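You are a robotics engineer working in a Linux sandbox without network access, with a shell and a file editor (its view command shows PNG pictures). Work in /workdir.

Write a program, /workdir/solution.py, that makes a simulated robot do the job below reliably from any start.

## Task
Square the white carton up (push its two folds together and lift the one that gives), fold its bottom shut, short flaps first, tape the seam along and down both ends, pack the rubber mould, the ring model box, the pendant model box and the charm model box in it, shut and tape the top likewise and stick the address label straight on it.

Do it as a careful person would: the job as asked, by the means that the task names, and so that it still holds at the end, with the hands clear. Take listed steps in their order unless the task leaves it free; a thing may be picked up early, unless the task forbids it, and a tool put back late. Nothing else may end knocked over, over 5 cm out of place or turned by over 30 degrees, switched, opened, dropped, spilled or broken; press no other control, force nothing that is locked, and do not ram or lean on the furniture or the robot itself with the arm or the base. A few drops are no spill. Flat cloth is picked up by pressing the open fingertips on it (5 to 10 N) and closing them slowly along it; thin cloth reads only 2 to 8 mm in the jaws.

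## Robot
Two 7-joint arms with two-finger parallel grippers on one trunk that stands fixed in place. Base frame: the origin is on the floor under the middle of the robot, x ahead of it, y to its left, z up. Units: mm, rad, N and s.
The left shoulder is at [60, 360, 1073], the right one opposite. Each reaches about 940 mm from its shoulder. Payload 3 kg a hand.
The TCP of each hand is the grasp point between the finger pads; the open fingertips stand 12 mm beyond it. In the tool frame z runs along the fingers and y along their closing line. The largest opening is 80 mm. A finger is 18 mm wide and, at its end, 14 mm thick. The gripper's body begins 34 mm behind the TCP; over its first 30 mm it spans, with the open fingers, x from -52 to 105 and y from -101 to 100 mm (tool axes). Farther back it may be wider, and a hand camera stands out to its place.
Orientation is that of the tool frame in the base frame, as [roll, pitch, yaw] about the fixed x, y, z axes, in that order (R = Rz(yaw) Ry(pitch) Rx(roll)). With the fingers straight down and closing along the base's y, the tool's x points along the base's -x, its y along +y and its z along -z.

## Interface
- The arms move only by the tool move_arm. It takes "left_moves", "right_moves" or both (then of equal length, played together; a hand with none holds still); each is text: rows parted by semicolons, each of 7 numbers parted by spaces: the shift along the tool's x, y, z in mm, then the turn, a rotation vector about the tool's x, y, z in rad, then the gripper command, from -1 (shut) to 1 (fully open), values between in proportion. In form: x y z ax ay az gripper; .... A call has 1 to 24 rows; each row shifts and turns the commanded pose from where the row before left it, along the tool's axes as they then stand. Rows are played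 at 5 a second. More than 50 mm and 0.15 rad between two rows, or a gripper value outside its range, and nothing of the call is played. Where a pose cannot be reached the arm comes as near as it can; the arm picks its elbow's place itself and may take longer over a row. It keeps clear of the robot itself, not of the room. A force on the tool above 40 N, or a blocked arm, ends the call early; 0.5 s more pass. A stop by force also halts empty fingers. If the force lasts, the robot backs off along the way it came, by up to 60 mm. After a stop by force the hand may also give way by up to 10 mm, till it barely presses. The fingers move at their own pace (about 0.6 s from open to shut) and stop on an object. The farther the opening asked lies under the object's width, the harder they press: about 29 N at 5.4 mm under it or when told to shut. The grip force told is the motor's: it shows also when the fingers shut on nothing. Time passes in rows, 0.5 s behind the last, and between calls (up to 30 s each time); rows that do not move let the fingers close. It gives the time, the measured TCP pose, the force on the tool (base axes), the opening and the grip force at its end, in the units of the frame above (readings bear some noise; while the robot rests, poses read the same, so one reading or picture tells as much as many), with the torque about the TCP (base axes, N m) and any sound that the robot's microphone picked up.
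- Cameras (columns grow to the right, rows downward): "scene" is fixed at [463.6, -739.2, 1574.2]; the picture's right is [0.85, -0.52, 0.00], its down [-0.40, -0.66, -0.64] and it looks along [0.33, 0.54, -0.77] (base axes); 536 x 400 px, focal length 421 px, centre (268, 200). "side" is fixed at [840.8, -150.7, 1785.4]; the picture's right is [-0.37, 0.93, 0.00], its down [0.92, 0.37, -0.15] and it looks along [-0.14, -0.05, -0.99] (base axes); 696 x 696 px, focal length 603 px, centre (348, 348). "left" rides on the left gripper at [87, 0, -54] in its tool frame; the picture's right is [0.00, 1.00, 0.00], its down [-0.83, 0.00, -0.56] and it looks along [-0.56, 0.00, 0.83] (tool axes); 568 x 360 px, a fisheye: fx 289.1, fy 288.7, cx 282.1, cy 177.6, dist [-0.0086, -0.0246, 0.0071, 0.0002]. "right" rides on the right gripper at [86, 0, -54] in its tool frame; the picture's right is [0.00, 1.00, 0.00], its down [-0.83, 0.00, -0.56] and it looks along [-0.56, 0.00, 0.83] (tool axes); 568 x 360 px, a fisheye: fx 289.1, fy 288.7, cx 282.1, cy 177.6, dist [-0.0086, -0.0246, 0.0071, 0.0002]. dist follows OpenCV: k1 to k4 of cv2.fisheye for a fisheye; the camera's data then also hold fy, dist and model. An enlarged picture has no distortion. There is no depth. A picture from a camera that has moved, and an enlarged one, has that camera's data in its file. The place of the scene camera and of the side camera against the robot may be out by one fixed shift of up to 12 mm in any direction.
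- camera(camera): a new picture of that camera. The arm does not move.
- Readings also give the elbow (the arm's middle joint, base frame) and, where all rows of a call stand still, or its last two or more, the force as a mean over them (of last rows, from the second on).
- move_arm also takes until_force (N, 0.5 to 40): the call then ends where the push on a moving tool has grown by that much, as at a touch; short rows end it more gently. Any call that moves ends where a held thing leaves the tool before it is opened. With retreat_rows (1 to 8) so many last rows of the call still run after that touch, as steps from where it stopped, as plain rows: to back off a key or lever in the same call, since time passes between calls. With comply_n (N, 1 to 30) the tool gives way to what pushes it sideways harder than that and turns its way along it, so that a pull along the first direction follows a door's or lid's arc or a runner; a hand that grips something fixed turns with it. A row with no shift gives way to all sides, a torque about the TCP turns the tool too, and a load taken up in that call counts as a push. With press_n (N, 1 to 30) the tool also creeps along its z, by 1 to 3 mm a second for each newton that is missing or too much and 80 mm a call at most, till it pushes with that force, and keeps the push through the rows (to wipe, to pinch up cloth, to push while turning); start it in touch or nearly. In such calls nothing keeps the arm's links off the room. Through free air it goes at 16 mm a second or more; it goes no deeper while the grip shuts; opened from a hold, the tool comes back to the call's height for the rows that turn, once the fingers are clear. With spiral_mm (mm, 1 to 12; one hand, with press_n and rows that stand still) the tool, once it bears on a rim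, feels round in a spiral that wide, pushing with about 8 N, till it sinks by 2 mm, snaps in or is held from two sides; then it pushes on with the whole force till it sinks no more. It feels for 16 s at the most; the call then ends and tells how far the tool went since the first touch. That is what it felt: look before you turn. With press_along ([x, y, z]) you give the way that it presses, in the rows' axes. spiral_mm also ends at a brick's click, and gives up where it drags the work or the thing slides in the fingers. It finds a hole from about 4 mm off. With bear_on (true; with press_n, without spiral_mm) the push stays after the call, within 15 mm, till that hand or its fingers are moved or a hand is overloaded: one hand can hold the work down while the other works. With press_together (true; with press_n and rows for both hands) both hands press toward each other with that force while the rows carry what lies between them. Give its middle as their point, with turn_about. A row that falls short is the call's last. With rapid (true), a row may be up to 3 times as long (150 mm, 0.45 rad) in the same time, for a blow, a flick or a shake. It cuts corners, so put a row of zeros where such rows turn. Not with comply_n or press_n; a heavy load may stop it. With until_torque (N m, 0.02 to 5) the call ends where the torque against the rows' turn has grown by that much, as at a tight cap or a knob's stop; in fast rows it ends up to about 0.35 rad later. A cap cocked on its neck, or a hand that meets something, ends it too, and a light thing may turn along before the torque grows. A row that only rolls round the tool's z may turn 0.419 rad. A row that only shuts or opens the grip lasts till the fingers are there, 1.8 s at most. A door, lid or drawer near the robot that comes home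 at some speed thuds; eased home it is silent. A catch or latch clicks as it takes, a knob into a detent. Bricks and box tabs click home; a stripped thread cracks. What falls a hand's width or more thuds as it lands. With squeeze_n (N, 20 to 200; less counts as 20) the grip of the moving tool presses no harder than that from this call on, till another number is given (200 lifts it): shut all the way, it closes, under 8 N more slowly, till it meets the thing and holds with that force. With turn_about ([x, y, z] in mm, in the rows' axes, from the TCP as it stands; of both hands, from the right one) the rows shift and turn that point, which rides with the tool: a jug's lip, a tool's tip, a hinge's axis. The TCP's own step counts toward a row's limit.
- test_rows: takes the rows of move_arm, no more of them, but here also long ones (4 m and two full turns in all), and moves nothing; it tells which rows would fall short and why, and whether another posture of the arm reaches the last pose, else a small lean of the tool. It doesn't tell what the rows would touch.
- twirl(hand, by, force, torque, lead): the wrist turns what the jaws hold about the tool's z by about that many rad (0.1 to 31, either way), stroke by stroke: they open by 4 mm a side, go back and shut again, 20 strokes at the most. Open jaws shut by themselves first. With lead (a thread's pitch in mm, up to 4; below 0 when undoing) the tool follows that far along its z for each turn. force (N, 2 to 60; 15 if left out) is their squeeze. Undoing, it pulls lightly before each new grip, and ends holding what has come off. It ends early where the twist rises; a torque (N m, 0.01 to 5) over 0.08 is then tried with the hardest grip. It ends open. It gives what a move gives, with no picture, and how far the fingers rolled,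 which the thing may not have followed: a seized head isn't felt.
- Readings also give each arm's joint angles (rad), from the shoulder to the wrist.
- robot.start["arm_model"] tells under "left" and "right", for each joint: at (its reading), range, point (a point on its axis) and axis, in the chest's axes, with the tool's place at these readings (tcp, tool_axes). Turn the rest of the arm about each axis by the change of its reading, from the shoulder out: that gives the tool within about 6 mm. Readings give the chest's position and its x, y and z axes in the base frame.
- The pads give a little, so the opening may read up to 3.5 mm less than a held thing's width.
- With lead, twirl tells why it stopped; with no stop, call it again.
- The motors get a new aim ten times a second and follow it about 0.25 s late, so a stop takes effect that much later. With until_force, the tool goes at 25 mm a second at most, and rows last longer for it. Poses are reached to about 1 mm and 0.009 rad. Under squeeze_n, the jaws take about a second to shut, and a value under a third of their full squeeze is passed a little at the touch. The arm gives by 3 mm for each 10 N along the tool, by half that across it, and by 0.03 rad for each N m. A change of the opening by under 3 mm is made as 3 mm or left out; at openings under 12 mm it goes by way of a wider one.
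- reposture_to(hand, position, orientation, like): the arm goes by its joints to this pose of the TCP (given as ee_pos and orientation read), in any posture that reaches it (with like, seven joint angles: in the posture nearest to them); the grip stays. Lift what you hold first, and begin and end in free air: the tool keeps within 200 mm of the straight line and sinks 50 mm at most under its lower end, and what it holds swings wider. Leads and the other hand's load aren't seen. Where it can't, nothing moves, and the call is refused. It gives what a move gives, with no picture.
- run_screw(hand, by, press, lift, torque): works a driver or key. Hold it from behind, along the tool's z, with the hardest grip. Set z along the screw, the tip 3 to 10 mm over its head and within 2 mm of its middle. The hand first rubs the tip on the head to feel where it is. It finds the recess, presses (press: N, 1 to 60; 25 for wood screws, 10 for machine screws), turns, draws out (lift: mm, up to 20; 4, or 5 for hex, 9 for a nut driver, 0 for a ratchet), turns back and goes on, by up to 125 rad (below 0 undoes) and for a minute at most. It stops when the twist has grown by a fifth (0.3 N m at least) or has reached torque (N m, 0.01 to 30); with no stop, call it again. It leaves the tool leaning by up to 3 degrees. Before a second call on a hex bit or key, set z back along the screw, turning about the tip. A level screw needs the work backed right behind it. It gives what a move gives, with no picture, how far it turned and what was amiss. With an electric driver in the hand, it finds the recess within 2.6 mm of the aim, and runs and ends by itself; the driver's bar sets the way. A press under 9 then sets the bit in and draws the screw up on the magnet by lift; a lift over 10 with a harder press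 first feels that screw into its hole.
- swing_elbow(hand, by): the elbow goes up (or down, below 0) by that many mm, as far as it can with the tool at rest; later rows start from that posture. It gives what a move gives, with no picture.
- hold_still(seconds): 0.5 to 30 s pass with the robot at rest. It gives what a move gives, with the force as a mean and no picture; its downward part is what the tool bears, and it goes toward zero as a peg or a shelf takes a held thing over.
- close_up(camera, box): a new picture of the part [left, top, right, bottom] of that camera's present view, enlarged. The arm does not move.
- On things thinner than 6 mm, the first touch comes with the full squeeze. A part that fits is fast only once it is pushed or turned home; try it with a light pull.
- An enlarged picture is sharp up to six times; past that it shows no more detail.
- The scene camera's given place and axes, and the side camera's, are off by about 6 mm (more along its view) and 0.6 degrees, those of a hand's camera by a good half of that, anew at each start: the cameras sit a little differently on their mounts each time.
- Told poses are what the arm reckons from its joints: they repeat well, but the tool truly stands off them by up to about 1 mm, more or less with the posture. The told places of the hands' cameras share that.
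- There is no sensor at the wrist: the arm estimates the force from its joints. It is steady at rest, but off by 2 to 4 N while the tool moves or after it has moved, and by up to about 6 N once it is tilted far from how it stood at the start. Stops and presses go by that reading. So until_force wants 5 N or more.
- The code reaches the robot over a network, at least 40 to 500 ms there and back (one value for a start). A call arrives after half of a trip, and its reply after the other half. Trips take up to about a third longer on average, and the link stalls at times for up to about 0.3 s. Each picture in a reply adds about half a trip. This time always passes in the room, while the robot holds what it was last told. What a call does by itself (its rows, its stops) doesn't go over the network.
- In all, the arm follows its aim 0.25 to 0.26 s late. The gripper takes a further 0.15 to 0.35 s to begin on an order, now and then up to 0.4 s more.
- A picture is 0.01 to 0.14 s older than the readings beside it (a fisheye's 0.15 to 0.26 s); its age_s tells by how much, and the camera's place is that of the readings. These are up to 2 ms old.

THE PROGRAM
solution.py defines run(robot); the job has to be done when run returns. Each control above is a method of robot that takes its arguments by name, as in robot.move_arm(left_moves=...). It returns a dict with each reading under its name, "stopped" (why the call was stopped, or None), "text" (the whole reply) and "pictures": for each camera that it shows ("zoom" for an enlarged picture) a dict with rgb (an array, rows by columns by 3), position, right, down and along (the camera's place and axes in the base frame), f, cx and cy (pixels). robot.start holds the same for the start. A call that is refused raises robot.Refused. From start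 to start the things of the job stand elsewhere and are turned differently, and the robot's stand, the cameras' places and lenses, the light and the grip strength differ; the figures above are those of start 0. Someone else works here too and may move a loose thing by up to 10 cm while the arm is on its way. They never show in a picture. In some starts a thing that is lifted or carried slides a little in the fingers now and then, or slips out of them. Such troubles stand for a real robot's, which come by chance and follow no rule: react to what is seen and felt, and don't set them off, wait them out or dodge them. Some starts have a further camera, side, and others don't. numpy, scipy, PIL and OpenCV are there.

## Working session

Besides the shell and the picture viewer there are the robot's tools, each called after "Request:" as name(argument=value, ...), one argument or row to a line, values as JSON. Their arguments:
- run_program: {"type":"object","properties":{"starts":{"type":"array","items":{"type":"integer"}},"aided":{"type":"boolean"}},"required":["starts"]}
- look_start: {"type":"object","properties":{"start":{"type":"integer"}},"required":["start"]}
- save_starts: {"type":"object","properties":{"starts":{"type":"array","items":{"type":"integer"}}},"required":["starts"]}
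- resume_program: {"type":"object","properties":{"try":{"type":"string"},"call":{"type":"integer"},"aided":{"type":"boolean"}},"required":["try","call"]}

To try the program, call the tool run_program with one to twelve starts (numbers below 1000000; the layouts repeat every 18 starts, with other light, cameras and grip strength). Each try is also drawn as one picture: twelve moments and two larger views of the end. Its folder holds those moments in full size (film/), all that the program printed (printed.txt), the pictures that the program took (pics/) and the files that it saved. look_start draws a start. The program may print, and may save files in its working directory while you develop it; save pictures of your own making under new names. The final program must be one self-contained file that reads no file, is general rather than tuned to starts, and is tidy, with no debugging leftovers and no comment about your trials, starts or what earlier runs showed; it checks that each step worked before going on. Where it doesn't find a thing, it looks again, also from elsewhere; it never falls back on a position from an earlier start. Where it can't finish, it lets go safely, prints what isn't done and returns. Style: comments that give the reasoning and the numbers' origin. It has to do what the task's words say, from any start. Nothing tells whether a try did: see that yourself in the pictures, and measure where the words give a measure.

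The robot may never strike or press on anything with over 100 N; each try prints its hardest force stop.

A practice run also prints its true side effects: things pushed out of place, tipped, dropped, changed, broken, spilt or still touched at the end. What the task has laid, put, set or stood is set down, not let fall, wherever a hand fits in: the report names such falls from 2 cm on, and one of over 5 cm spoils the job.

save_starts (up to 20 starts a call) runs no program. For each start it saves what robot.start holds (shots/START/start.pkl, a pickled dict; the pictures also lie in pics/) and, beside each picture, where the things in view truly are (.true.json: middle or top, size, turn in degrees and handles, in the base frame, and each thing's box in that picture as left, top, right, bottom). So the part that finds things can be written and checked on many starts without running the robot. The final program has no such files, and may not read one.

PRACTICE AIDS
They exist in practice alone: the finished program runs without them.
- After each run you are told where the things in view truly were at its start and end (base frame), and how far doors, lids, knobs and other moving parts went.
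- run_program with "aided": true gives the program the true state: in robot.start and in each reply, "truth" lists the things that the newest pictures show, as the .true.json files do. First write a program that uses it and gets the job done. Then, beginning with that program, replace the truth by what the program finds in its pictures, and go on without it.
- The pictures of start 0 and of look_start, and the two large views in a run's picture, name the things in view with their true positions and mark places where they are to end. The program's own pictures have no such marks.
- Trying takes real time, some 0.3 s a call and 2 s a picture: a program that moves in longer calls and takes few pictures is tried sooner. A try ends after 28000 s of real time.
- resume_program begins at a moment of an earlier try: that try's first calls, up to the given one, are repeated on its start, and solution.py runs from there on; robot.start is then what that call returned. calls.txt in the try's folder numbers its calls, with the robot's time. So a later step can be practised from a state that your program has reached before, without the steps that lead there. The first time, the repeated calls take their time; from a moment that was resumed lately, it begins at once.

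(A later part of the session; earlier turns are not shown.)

View /workdir/tmp/m.png

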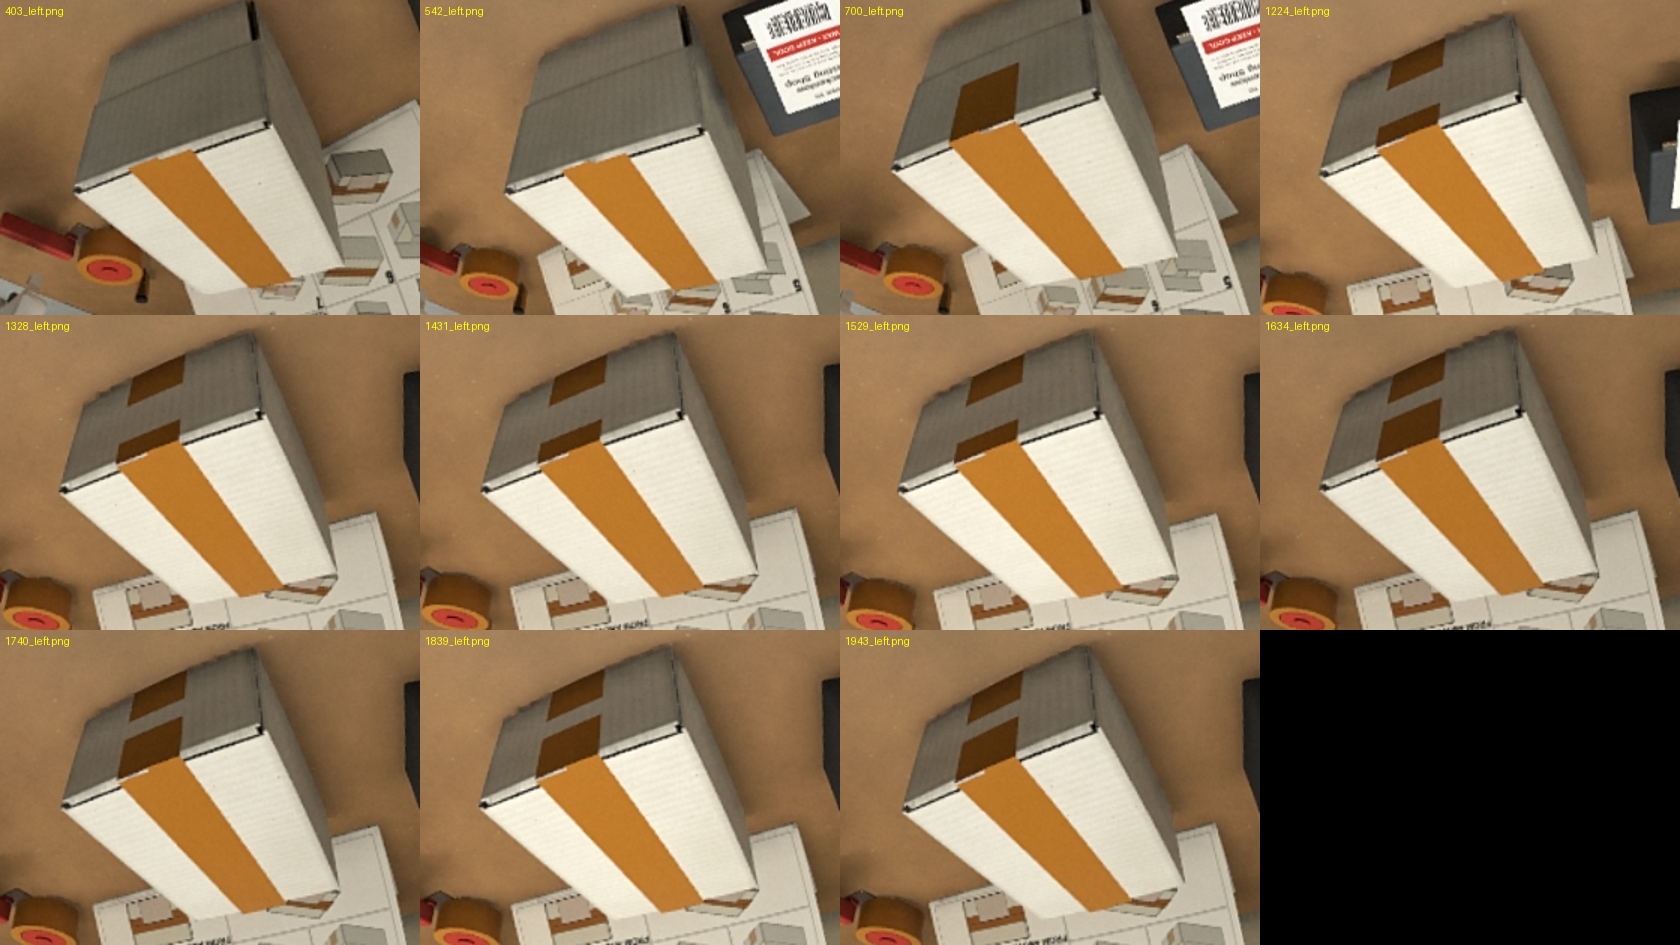

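```bash
cd /workdir && ls && ls runs | tail -20 && wc -l src/* solution.py
```

```text
__pycache__
bak
dev
pics
runs
shots
solution.py
src
start0
tmp
112_start13
112_start16
112_start3
112_start7
113_start130
113_start131
113_start132
113_start133
113_start134
113_start135
113_start136
113_start137
114_start138
114_start139
114_start140
114_start141
114_start142
114_start143
114_start144
114_start145
   187 src/a_geom.py
   327 src/b_arm.py
   286 src/c_sight.py
   317 src/d_paths.py
   325 src/e_eyes.py
   147 src/f_sites.py
   680 src/g_job.py
  2269 solution.py
  4538 total
run 111 (122-129, same build): 8/8 printed Done; 129 one 40N stop; slips in 123,124,126,128; pics lost in restart (film.png kept)
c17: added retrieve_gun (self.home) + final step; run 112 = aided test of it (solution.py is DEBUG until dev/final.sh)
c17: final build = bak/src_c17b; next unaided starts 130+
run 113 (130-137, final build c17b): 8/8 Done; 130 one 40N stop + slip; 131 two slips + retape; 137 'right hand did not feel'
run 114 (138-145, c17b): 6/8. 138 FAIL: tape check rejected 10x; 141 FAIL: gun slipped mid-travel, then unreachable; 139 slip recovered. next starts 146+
```

```bash
cd /workdir && cat src/g_job.py
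```

```text
# ---------------------------------------------------------------- the job

def close(a, b, mm, degrees):
    return max(a.gap(b) / (mm, np.radians(degrees))) < 1


def check(worked, complaint):
    if not worked:
        raise Trouble(complaint)


class Job:
    """The steps of the job. Each begins from what it sees, so it can be tried again after trouble."""

    def __init__(self, robot):
        self.rig = Rig(robot)
        self.eyes = Eyes(self.rig)
        self.planner = Planner(self.rig, self.eyes)
        self.work = self.site = None    # what the carton was last placed for, and where
        self.held = {}                  # for a laden hand, the thing's name and the grasp on it
        self.homeless = []              # the goods for which there is no other place just now
        self.jammed = False             # whether a short flap would not pass the long ones
        self.strips = 0                 # how many ends are taped
        self.home = None                # where the gun belongs, once it has slipped from the hand
        self.used = []                  # the goods once packed, the feeder once empty
        self.steps = [("find the things", self.eyes.survey),
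                      ("square the carton up", self.erect),
                      ("stand the carton bottom up", self.stand_up),
                      ("fold the bottom shut", self.fold),
                      ("tape the bottom", lambda: self.tape(1, FLIPPING)),
                      ("turn the carton over", self.turn_over),
                      *[("pack the " + name, lambda name=name: self.pack(name)) for name in GOODS],
                      ("fold the top shut", self.fold),
                      ("tape the top", lambda: self.tape(2, ADDRESSING)),
                      ("stick the label on", self.address),
                      ("put the tape gun back", self.retrieve_gun)]

    @property
    def carton(self):
        return self.eyes.places["carton"]

    def loose(self):
        return [name for name in GOODS if name not in self.used]

    # ------------------------------------------------------------ keeping track

    def review(self):
        """Looks at all the things again, as they may have been moved or have slipped from a hand."""
        eyes = self.eyes
        for name in THINGS:
            if name in self.loose() and name not in self.rig.room and eyes.sees_packed(name):
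                self.used.append(name)
            if name not in self.used:
                hand = "right" if name in ("carton", "gun") else "left"
                self.rig.park(OTHER[hand])
                # What the carton hides just now is sought again when its turn comes.
                with suppress(*[Trouble] * (name != "carton")):
                    eyes.find(name, hand, [])
                    if name in GOODS and name in eyes.lifted:
                        eyes.find_face(name, hand)

    def confirm(self, pictures):
        """Measures the carton afresh; the work planned only holds if it is about where it was."""
        expected = self.carton
        seen = self.eyes.recognise("carton", pictures)
        check(seen and close(expected, seen, 25, 8), "the carton is not as expected")
        return pictures

    def take_stand(self, paths, opening):
        """Brings hands to the starts of their paths on the carton, the nearer one first."""
        for hand in sorted(paths, key=lambda hand: norm(self.rig.aim[hand].p - self.carton.p)):
            self.rig.grip(hand, opening)
            self.rig.travel(hand, self.carton @ sparse(paths[hand]))

    def hover(self, hand, name, grasps, onward=lambda grasp: []):
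        """Brings a hand over the best of some grasps() on a thing; gives it in the thing's frame.

        Things may be moved while the arm is on its way, so the hand stops short, where its
        camera sees the whole thing, and seeks it again.
        """
        self.rig.park(OTHER[hand])
        for _ in range(4):
            place = self.eyes.places[name]
            paths = [place @ [before(grasp), grasp] + onward(grasp) for grasp in grasps()]
            check(paths, "there is no room to grasp the %s" % name)
            grasp = place.inverse() @ self.rig.travel(hand, *paths)[1]
            seen = self.eyes.recognise(name, [self.eyes.shoot(hand)])
            if seen and close(place, seen, 10, 8):
                self.rig.go(hand, [seen @ grasp + z * Z for z in (80, 35)], step=20)
                return grasp
            if not seen:
                self.eyes.find(name, hand, [])
        raise Trouble("the %s does not stay in one place" % name)

    def withdraw(self):
        """Takes both hands off the work, and sets down what they still hold."""
        rig, eyes, self.site = self.rig, self.eyes, None
        rig.note(rig.robot.hold_still(seconds=2))       # jaws that have lost their load need that to shut
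        for hand in HANDS:
            if hand in self.held and rig.opening(hand) < 10:
                if self.held.pop(hand)[0] == "gun":
                    self.home = self.home or eyes.places["gun"]
                rig.load[hand] = None
            if rig.load[hand] is None:
                rig.grip(hand, max(rig.jaws[hand], 40))
        low = [hand for hand in HANDS if eyes.top and rig.aim[hand].p[2] < eyes.top + 240]
        if low:
            # Level hands may have the carton between them, so they draw back before they rise.
            clear = {hand: rig.aim[hand].back(20 * (rig.aim[hand].R[2, 2] > -0.3)) for hand in low}
            rig.move({hand: [pose, pose + (eyes.top + 250 - pose.p[2]) * Z] for hand, pose in clear.items()}, step=10)
        for hand, (name, grasp) in list(self.held.items()):
            rig.park(OTHER[hand])
            self.put(hand, name, grasp, [eyes.places[name]])

    # ------------------------------------------------------------ moving things about

    def bring(self, *works):
        """Slides the carton to a place that suits some work, and clears the goods from there."""
        placed = self.site and self.work in works and close(self.carton, self.site, 25, 8)
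        if self.site and not placed:
            self.review()
        shape = self.carton.inverse() @ self.rig.room["carton"]
        stuck = [name for name in self.loose() if name in self.homeless or not self.grasps("left", name)]
        if not placed:
            self.work, self.site = self.planner.site(self.carton, shape, works, stuck)
        work = self.work

        def easy():
            return self.planner.ease([self.carton], shape, work, np.ones(1), 0.12)

        site = self.carton if placed and easy() else self.site
        needed = carried(site.p, site.R, np.vstack([filled(shape), work.balls])) + (0, 0, 0, work.berth - 4)
        for _ in range(10):
            way = self.planner.slide(self.carton, site, shape, stuck)
            swept = np.vstack([needed, *carried(*stacked(way), filled(shape))])
            for name in self.loose():
                if name not in stuck and clearance(swept, self.rig.room[name]) < 4:
                    self.set_aside(name, swept)
            if close(self.carton, site, 4, 2) or close(self.carton, site, 8, 4) and easy():
                self.homeless = []
                return
            self.drag(way)
        raise Trouble("the carton does not follow the hand")

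    def drag(self, way):
        """Slides the carton by an upright flap, or else by bearing on it."""
        rig, eyes = self.rig, self.eyes
        pinch = eyes.skew and pinching(eyes.upper)
        grasps = pinch or (dragging(LID)[1::2] if eyes.skew else dragging(12))      # a pad on each long flap
        rig.grip("right", 40 if pinch else 80)
        grasp = self.hover("right", "carton", lambda: grasps, lambda grasp: [pose @ grasp for pose in way])
        rig.go("right", self.carton @ grasp + 4 * Z, step=15)
        if pinch:
            rig.grip("right", 0, squeeze_n=200)
            rig.shift("right", 3 * Z)
        else:
            # A carton that stands on its flaps has them bent under by the drag of 10 N.
            rig.bear("right", 6 if eyes.lower is OPEN else 10)
        grasp = self.carton.inverse() @ rig.aim["right"]
        path = subdivide([[pose @ grasp for pose in way]], 12, 0.05 if pinch else 0.02)[0][1:]
        if not pinch:
            # Two pads slip if they twist a carton on the spot; one that slides in circles turns freely.
            path = [pose + 10 * turn(Z, 45 * i) @ X for i, pose in enumerate(path)] + path[-1:]
        rig.go("right", path)
        rig.grip("right", 40 if pinch else 80)
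        rig.shift("right", 130 * Z)
        eyes.place("carton", way[-1])
        eyes.find("carton", "right", [eyes.shoot("right")])

    def access(self, hand, poses, *ignored):
        """The room (mm, up to 15) that an open hand has on its way to each of some grasps."""
        rig, paths = self.rig, [[before(pose), pose + 70 * Z, pose + 35 * Z, pose] for pose in poses]
        room = clearance(carried(*stacked(sum(paths, [])), OPEN_HAND), rig.obstacles("bench", *ignored))
        ease = rig.arms[hand].postures(paths, rig.obstacles(), 16)[1]
        return np.minimum(room.reshape(-1, 4).min(1), 100 * ease - 8).clip(None, 15)

    def grasps(self, hand, name, least=0):
        """The ways in which a hand can take one of the goods, best first; it is the right that packs.

        The hand's balls are some 6 mm too big, so at need the room may be as little as least.
        """
        size = self.eyes.things[name].size
        ways = holds(size, hand == "right")
        room = self.access(hand, self.eyes.places[name] @ ways, name).clip(None, 8)
        if on_edge(size) and room[:2].max() > 0:        # the two that can lay it flat
            ways, room = ways[:2], room[:2]
        order = np.argsort(np.linspace(0, 6, len(ways)) - room)[:12]
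        return [ways[i] for i in order if room[i] > np.clip(room.max() - 2, least, 0)]

    def pick(self, hand, name, grasps, opening, squeeze):
        """Lifts a thing by one of some grasps(); gives the hand's pose in the thing's frame."""
        rig, eyes = self.rig, self.eyes
        for _ in range(4):
            rig.grip(hand, opening)
            grasp = self.hover(hand, name, grasps)
            size = eyes.things[name].size
            if not rig.go(hand, eyes.places[name] @ grasp, until_force=7):
                eyes.lifted.add(name)
                rig.grip(hand, 0, squeeze_n=squeeze)
                if abs(rig.opening(hand) - size @ np.abs(grasp.R[:, 1]).round()) < 7:
                    if name in GOODS and on_edge(size) and grasp.R[2, 0] < -0.5:
                        eyes.things[name], grasp = GOODS[name], laid_flat(size, grasp)
                    self.held[hand], rig.load[hand] = (name, grasp), filled(grasp.inverse() @ eyes.things[name].bulk)
                    del rig.room[name]
                    rig.shift(hand, 130 * Z, step=25)
                    return grasp
                rig.grip(hand, opening)
            rig.shift(hand, 130 * Z)
        raise Trouble("the %s could not be picked up" % name)

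    def let_go(self, hand):
        self.rig.grip(hand, min(self.rig.opening(hand) + 14, 80))
        self.rig.load[hand] = None
        self.eyes.lifted.discard(self.held.pop(hand)[0])

    def put(self, hand, name, grasp, places):
        """Stands the held thing at the best of some places on the bench."""
        rig = self.rig
        pose = rig.travel(hand, *[[place @ grasp + z * Z for z in (110, 0)] for place in places])[1]
        rig.go(hand, pose + 40 * Z, step=25)
        rig.touch(hand, -55 * Z, 5)
        self.let_go(hand)
        self.eyes.place(name, pose @ grasp.inverse())
        rig.shift(hand, 60 * Z)
        rig.jaws[hand] = 80
        rig.go(hand, before(pose))
        self.eyes.find(name, hand, [self.eyes.shoot(hand)])

    def set_aside(self, name, swept, hand_over=False):
        """Moves one of the goods out of the way of some balls, and before it any that hem it in.

        To hand it over, it goes where the right hand can take it for packing, or the left one lay it flat first.
        """
        eyes, place = self.eyes, self.eyes.places[name]
        for other in self.loose():
            beside = 0 < norm(eyes.places[other].p - place.p) < 150
            if beside and not self.grasps("left", name) and self.grasps("left", other):
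                self.set_aside(other, [*swept, vec(*place.p, 90)])
        grasp = self.pick("left", name, lambda: self.grasps("left", name, -6), 80, 20)
        near = vec(450, 0 if hand_over else 300, 0)
        # The last margin is just more than half the diagonal of the largest of the goods.
        places = [Pose(p, turn(Z, yaw) @ place.R) for margin, stride in ((80, 3), (58, 3), (46, 2))
                  for p in eyes.free_spots(near, margin, swept)[:20 * stride:stride]
                  for yaw in (0, -45, 45, -90, 90)]
        room = self.access("left", [place @ grasp for place in places]) if places else vec(-9)
        if room.max() < 0:
            self.homeless.append(name)
            raise Trouble("the bench has no room for the %s" % name)
        if hand_over:
            size = eyes.things[name].size
            taker = "left" if on_edge(size) else "right"
            taken = sum([place @ holds(size, taker == "right")[:2] for place in places], [])
            room = np.minimum(room, self.access(taker, taken).reshape(-1, 2).max(1))
        self.put("left", name, grasp, [places[i] for i in np.flatnonzero(room > room.max() - 2)[:8]])

    # ------------------------------------------------------------ setting the carton up

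    def erect(self):
        if not self.eyes.skew:
            self.bring(ERECTING)
            self.square()
            self.lock()
        self.eyes.find("carton", "left", self.look_into_mouth())
        check(abs(self.eyes.skew - 90) < 15, "the carton does not stay square")

    def look_into_mouth(self):
        return [self.eyes.look("left", self.carton.p, self.carton.yaw + 55, 380, 45)]

    def square(self):
        """Pushes the two folds together and lifts the right one; ends with that hand holding the carton square."""
        rig, eyes = self.rig, self.eyes
        self.take_stand({hand: [beside_fold(hand, 110)] + [squaring(hand, a) for a in OPENING] for hand in HANDS}, 50)
        self.confirm([eyes.shoot(hand) for hand in HANDS])
        flat = self.carton
        rig.move({hand: flat @ [beside_fold(hand, 30), beside_fold(hand, 5)] for hand in HANDS}, step=20)
        # The left fold is only 7 mm high, so that hand feels for the bench.
        low = (rig.touch("left", -15 * Z).p - (flat @ beside_fold("left", -3)).p) * Z
        rig.move({"left": [flat @ beside_fold("left", 0) + low, flat @ squaring("left", 0) + low],
                  "right": flat @ [beside_fold("right", 0), squaring("right", 0) + 5 * X]}, step=5)
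        # Where the right hand feels the carton against the left tells its length to the millimetre.
        slack = {"left": low, "right": rig.touch("right", flat.R @ X * -15).p - (flat @ squaring("right", 0)).p}
< truncated lines 282-371 >
...ong ones by 2 mm, which a lean of 1.6 degrees uses up.
            if self.jammed or eyes.upper[1::2].max() > 1.6:
                self.spread()
                continue
            path = self.carton @ creasing(1 - k, angle)
            rig.grip("right", 0)
            rig.go("right", path[:2])
            self.jammed = rig.go("right", path[2:-1], step=6, until_force=28)
            check(not self.jammed, "a short flap is caught on a long one")
            rig.go("right", [path[-1], self.carton @ holding_short_flaps()[0]])
            eyes.expect(k, 58)
        raise Trouble("the short flaps do not stay in")

    def spread(self):
        """Bends both long flaps outward at once, so that each hand holds the carton against the other."""
        self.take_stand({hand: spreading(hand) for hand in HANDS}, 70)
        self.rig.move({hand: self.carton @ (spreading(hand) + spreading(hand)[::-1]) for hand in HANDS}, step=8)
        self.eyes.expect([1, 3], -6)
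        self.jammed = False

    def fold_long_flap(self, hand, k):
        """Folds a long flap flat. It springs back by half, which still keeps the short flaps down."""
        rig = self.rig
        approach, first, second, back = self.carton @ list(folding(hand, self.eyes.upper[k]))
        rig.go(hand, approach[1:-1], step=25)
        rig.go(hand, approach[-1:] + first, step=5)
        if hand == "left":
            rig.shift("right", 130 * Z, step=15)
            rig.shift("right", self.carton.R @ vec(0, -100, 40))
        rig.go(hand, second, step=8)
        rig.go(hand, back)
        self.eyes.expect([0, 2, k], (87, 87, 45))

    def stand_by_flaps(self, k):
        self.take_stand({hand: sum(folding(hand), []) for hand in HANDS}, 70)
        pictures = self.confirm([self.eyes.shoot(hand) for hand in HANDS])
        check(self.eyes.flap(k, pictures) > FOLDED, "a long flap does not stay in")

    def tape(self, strips, next_work):
        rig, eyes = self.rig, self.eyes
        if self.strips < 2:     # once both ends are taped, the gun can wait till the label is on
            self.retrieve_gun()
        if self.strips < strips:
            self.bring(*SEALING)
            self.pick("right", "gun", lambda: [HANDLE], 60, 200)
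            rig.travel("right", self.carton @ sparse(sum(taping(self.work.onward), [])),
                       beside=self.carton @ holding_long_flaps())
            self.confirm([eyes.look("left", self.carton.p + 60 * Z, self.carton.yaw - 50, 400, 55)])
            self.draw_tape()
            self.strips += 1
            self.put("right", "gun", HANDLE, [eyes.places["gun"]])
        self.check_tape(-1, eyes.look("left", self.carton.p, self.carton.yaw - 25, 380, 50))
        # A hand only gets round to see the far wall once the carton is nearer.
        self.bring(next_work)
        rig.park("left")
        rig.travel("right", [self.carton @ PEERING])
        self.check_tape(1, eyes.shoot("right"))

    def retrieve_gun(self):
        """Takes a gun that has slipped back to its place; 20 mm and 10 degrees keep its middle within 40 mm."""
        if "gun" in self.eyes.lifted:
            self.right_gun()
        if self.home and not close(self.eyes.places["gun"], self.home, 20, 10):
            self.pick("right", "gun", lambda: [HANDLE], 60, 200)
            self.put("right", "gun", HANDLE, [self.home])
        self.home = None

    def right_gun(self):
        """A dropped gun may stand on edge or lie upside down, so that its red core doesn't show from above."""
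        rig, eyes = self.rig, self.eyes
        rig.park("left")
        rig.grip("right", 80)
        for _ in range(4):
            was = eyes.places["gun"]
            pictures = [eyes.look("right", was @ (60 * X), was.yaw, 400, 10)]
            gun = eyes.find("gun", "right", pictures)
            if shown(pictures, gun @ CORE @ disc(25), "red").mean() > 0.5:
                eyes.things["gun"] = THINGS["gun"]
                eyes.lifted.discard("gun")
                return
            if close(was, gun, 30, 15):
                ways = overturning() if shown(pictures, gun @ UNDERSIDE, "red", "amber").mean() > 0.6 else tipping()
                way = rig.travel("right", *[[way[0].back(70)] + way for way in gun @ ways])[1:]
                check(not rig.go("right", way[0], until_force=7), "the jaws do not get round the gun")
                rig.grip("right", 0, squeeze_n=20)
                rig.go("right", way, step=6)
                rig.grip("right", 80)
                rig.go("right", way[-1].back(70), step=8)
        raise Trouble("the gun does not lie on its side")

    def check_tape(self, end, picture):
        self.confirm([picture])
        if not self.eyes.taped(end, picture):
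            self.strips -= 1
            raise Trouble("the tape does not run along the seam and down both ends")

    def start_tape(self, stroke):
        """Rolls up the far wall; the tape has caught there once it is heard to unwind."""
        rig, outward, clear = self.rig, self.carton.R[:, 0], self.rig.aim["right"]
        rig.sounds.clear()
        for deeper in (0, 6, 12):
            rig.go("right", [pose + -deeper * outward for pose in stroke], step=7)
            if rig.heard("rip"):
                return
            rig.go("right", [clear + 54 * Z, clear], step=7)
        raise Trouble("the tape does not catch on the carton")

    def roller_lag(self):
        """How far the carton holds the roller above where it was sent."""
        return ((self.rig.pose("right") @ GUN_GRIP.inverse()).p - (self.rig.aim["right"] @ GUN_GRIP.inverse()).p)[2]

    def press_roller(self):
        """Shifts the gun along its length till the roller bears on the lid with 10 N; gives that shift.

        The force reading errs by as much as the tape needs to stick. The arm's give tells it
        better, 0.45 mm for each newton.
        """
        rig, shift = self.rig, 0
        if self.roller_lag() > 9:       # it may be caught on the flaps' ends; a hop frees it
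            rig.go("right", [rig.aim["right"] + 24 * Z, rig.aim["right"]], step=5)
        for _ in range(3):
            missing = np.clip(4.5 - self.roller_lag(), -4, 4)
            if abs(missing) < 1:
                break
            rig.shift("right", missing * rig.aim["right"].R @ GUN_GRIP.R[0], step=3)
            shift += missing
        return shift

    def draw_tape(self):
        """One strip from the far wall to the near one, while the left hand holds the carton."""
        rig, eyes, carton, onward = self.rig, self.eyes, self.carton, self.work.onward
        ahead = carton.R[:, 0]
        slide = onward * ahead
        parts, steady = iter(carton @ taping(onward)), (carton + slide) @ steadying()
        deeper, inward = 0, 0

        def draw(path=None, step=7):
            rig.go("right", [pose + (inward - deeper * pose.R[:, 0]) for pose in path or next(parts)], step=step)

        # The pads land wide apart, as one that caught a flap's edge would drag the carton aside.
        self.take_stand({"left": helping_to_tape(onward)}, 80)
        _, over, down = carton @ holding_long_flaps()
        rig.go("left", [over, down + 15 * Z], step=12)
        rig.jaws["left"] = 70
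        rig.go("left", down, step=4)
        draw(step=20)
        self.start_tape(next(parts))
        draw()
        deeper = self.press_roller()
        draw()
        if onward:
            # The left hand drags the carton; the roller eases off, to spare it the friction.
            lifted = {"left": rig.aim["left"] + -2 * Z, "right": rig.aim["right"] + 4 * Z}
            rig.move({hand: [pose, pose + slide] for hand, pose in lifted.items()}, step=10)
            eyes.place("carton", carton + slide)
        rig.go("left", steady[:3], step=25)
        draw()
        # The carton may have lagged or been pulled back by some mm, and the roller has to clear its
        # corner. A greater jump only means that, from so near and low, one edge has passed for another.
        eyes.expect(range(4), SHUT)
        eyes.recognise("carton", [eyes.shoot("left")])
        if not close(self.carton, carton + slide, 10, 4):
            eyes.skew = 90
            eyes.place("carton", carton + slide)
        inward = (self.carton.p - carton.p - slide) @ ahead * ahead
        rig.go("left", [pose + inward for pose in steady[3:]], step=20)
        rig.bear("left", 14)
        inward -= 5 * ahead
        draw()
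        start = rig.aim["right"].p - inward
        for _ in range(3):
            if self.roller_lag() > 5:
                rig.shift("right", -5 * ahead, step=5)
        with suppress(Trouble):     # a weak grip gives way at less, but at enough for the tape
            rig.bear("right", 7, ahead, 14)
        inward = rig.aim["right"].p - start
        draw()
        rig.sounds.clear()
        for pose in next(parts):
            if not rig.heard("snap"):
                draw([pose])
        draw(step=15)
        rig.go("left", steady[:1:-1], step=25)

    # ------------------------------------------------------------ packing

    def pack(self, name):
        """Makes two stacks by turns. In the task's order each thing ends 15 mm above the other
        stack, which the camera has to clear."""
        rig, eyes = self.rig, self.eyes
        if name in self.used:
            return
        count = list(GOODS).index(name)
        side = 1 - 2 * (count % 2)
        height, doubt = sum(thing.size[2] for thing in list(GOODS.values())[count::-2]), 14
        self.bring(FILLING)
        for _ in range(3):
            if self.grasps("right", name) and not on_edge(eyes.things[name].size):
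                break
            self.set_aside(name, [], hand_over=True)
        # With something fallen in or on edge the stacks' heights are not known, and only the lid sets a limit.
        if any(each in eyes.lifted or on_edge(eyes.things[each].size) for each in [*self.used, name]):
            height, doubt = 0, SHORT_CREASE - DEEPEST - 6
        self.pick("right", name, lambda: self.grasps("right", name), 80, 20)
        check(any(self.stow(side, height, doubt, aside) for aside in (0, -4, 4)), "the hand does not fit in")
        check(eyes.sees_packed(name), "the %s is not seen in the carton" % name)
        self.used.append(name)

    def stow(self, side, height, doubt, aside):
        """Lowers the held thing onto its stack and lets go; tells whether it got there."""
        rig, eyes = self.rig, self.eyes
        self.confirm([eyes.look("right", self.carton @ vec(0, 25 * side, 60), self.carton.yaw + 90 * side, 310, 10)])
        path = rig.travel("right", self.carton @ packing(side, height, aside))
        check(rig.opening("right") > 20, "one of the goods slipped from the hand")
        rig.go("right", path[1], step=25)
        if not rig.go("right", path[2:-1], step=5, until_force=12):
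            rig.go("right", path[-1], step=5, until_force=8)
        arrived = rig.pose("right").p[2] < path[-1].p[2] + doubt
        if arrived:
            self.let_go("right")
        rig.go("right", [pose for pose in path[::-1] if pose.p[2] > rig.aim["right"].p[2]], step=15)
        return arrived

    # ------------------------------------------------------------ the label

    def address(self):
        if "feeder" not in self.used:
            self.bring(ADDRESSING)
            self.take_label()
        if self.rig.load["left"] is not None:
            self.lay_label()
        self.smooth_label()

    def take_label(self):
        rig, eyes, way = self.rig, self.eyes, OFFERED @ peeling()
        rig.grip("left", 60)
        self.hover("left", "feeder", lambda: way[:1], lambda _: eyes.places["feeder"] @ way)
        feeder = eyes.places["feeder"]
        rig.go("left", feeder @ way[:2], step=10)
        rig.grip("left", 0, squeeze_n=200)
        rig.go("left", feeder @ way[2:], step=8)
        bare = shown([eyes.shoot("left")], feeder @ OFFERED @ brick(40, 40, 0), "dark")
        check(bare.mean() > 0.5, "the label stays on the feeder")
        rig.load["left"] = filled(boxes((-38, 38, -60, 0, 0, 100)))
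        self.used.append("feeder")

    def lay_label(self):
        """The glue clings to a finger, so the right hand holds the label down while the left draws away."""
        rig, eyes = self.rig, self.eyes
        rig.travel("left", self.carton @ LABEL @ sparse(sum(labelling(), [])))
        rig.grip("right", 30)
        self.confirm([eyes.look("right", self.carton.p, self.carton.yaw + 110, 340, 40)])
        label = self.carton @ LABEL
        lay, leave = label @ labelling()
        rig.go("left", lay, step=6)
        rig.go("right", rig.travel("right", label @ dabbing(40, 30), beside=leave)[1], step=20)
        rig.bear("right", 12)
        rig.grip("left", 10)
        rig.load["left"] = None
        rig.go("left", leave, step=1.5)
        rig.shift("left", label.R @ vec(-45, 0, 45))
        rig.shift("right", 60 * Z)

    def smooth_label(self):
        """Dabs the label down all over, as wiping would drag the carton; then checks it by its red band."""
        rig, label = self.rig, self.carton @ LABEL
        rig.park("left")
        rig.travel("right", label @ (dabbing(48) + dabbing(-48)))
        for x, opening in ((-4, 30), (-34, 30), (-50, 44), (26, 44), (42, 44)):
            down = label @ dabbing(x)[1]
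            rig.jaws["right"] = opening
            rig.go("right", [down + 25 * Z, down], step=12)
            rig.bear("right", 12)
            rig.shift("right", 30 * Z)
        rig.jaws["right"] = 80
        rig.shift("right", 100 * Z)
        pictures = self.confirm([self.eyes.look("right", self.carton.p, label.yaw, 320, 25)])
        seen, share = locate(boxes((-20, -7, -33, 33, 0, 1)), self.carton @ LABEL, pictures, "red", 10)
        check(share > 0.4 and close(seen, self.carton @ LABEL, 20, 5), "the label does not lie straight on the lid")

    # ------------------------------------------------------------ seeing it through

    def attempt(self, step):
        """Tries a step up to eight times, with a fresh look round after each trouble; tells if it worked."""
        for again in range(8):
            try:
                if again:
                    self.withdraw()
                if again and self.work:
                    self.review()
                step()
                return True
            except Exception as trouble:
                print("Trouble:", trouble)
        return False

    def leave_off(self):
        for action in (self.withdraw, lambda: self.rig.park("left"), lambda: self.rig.park("right")):
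            try:
                action()
            except (Trouble, self.rig.robot.Refused) as trouble:
                print("Trouble:", trouble)


def run(robot):
    job = Job(robot)
    while job.steps and job.attempt(job.steps[0][1]):
        job.steps.pop(0)
    job.leave_off()
    print("Not done: " + "; ".join(name for name, _ in job.steps) if job.steps else "Done.")
```

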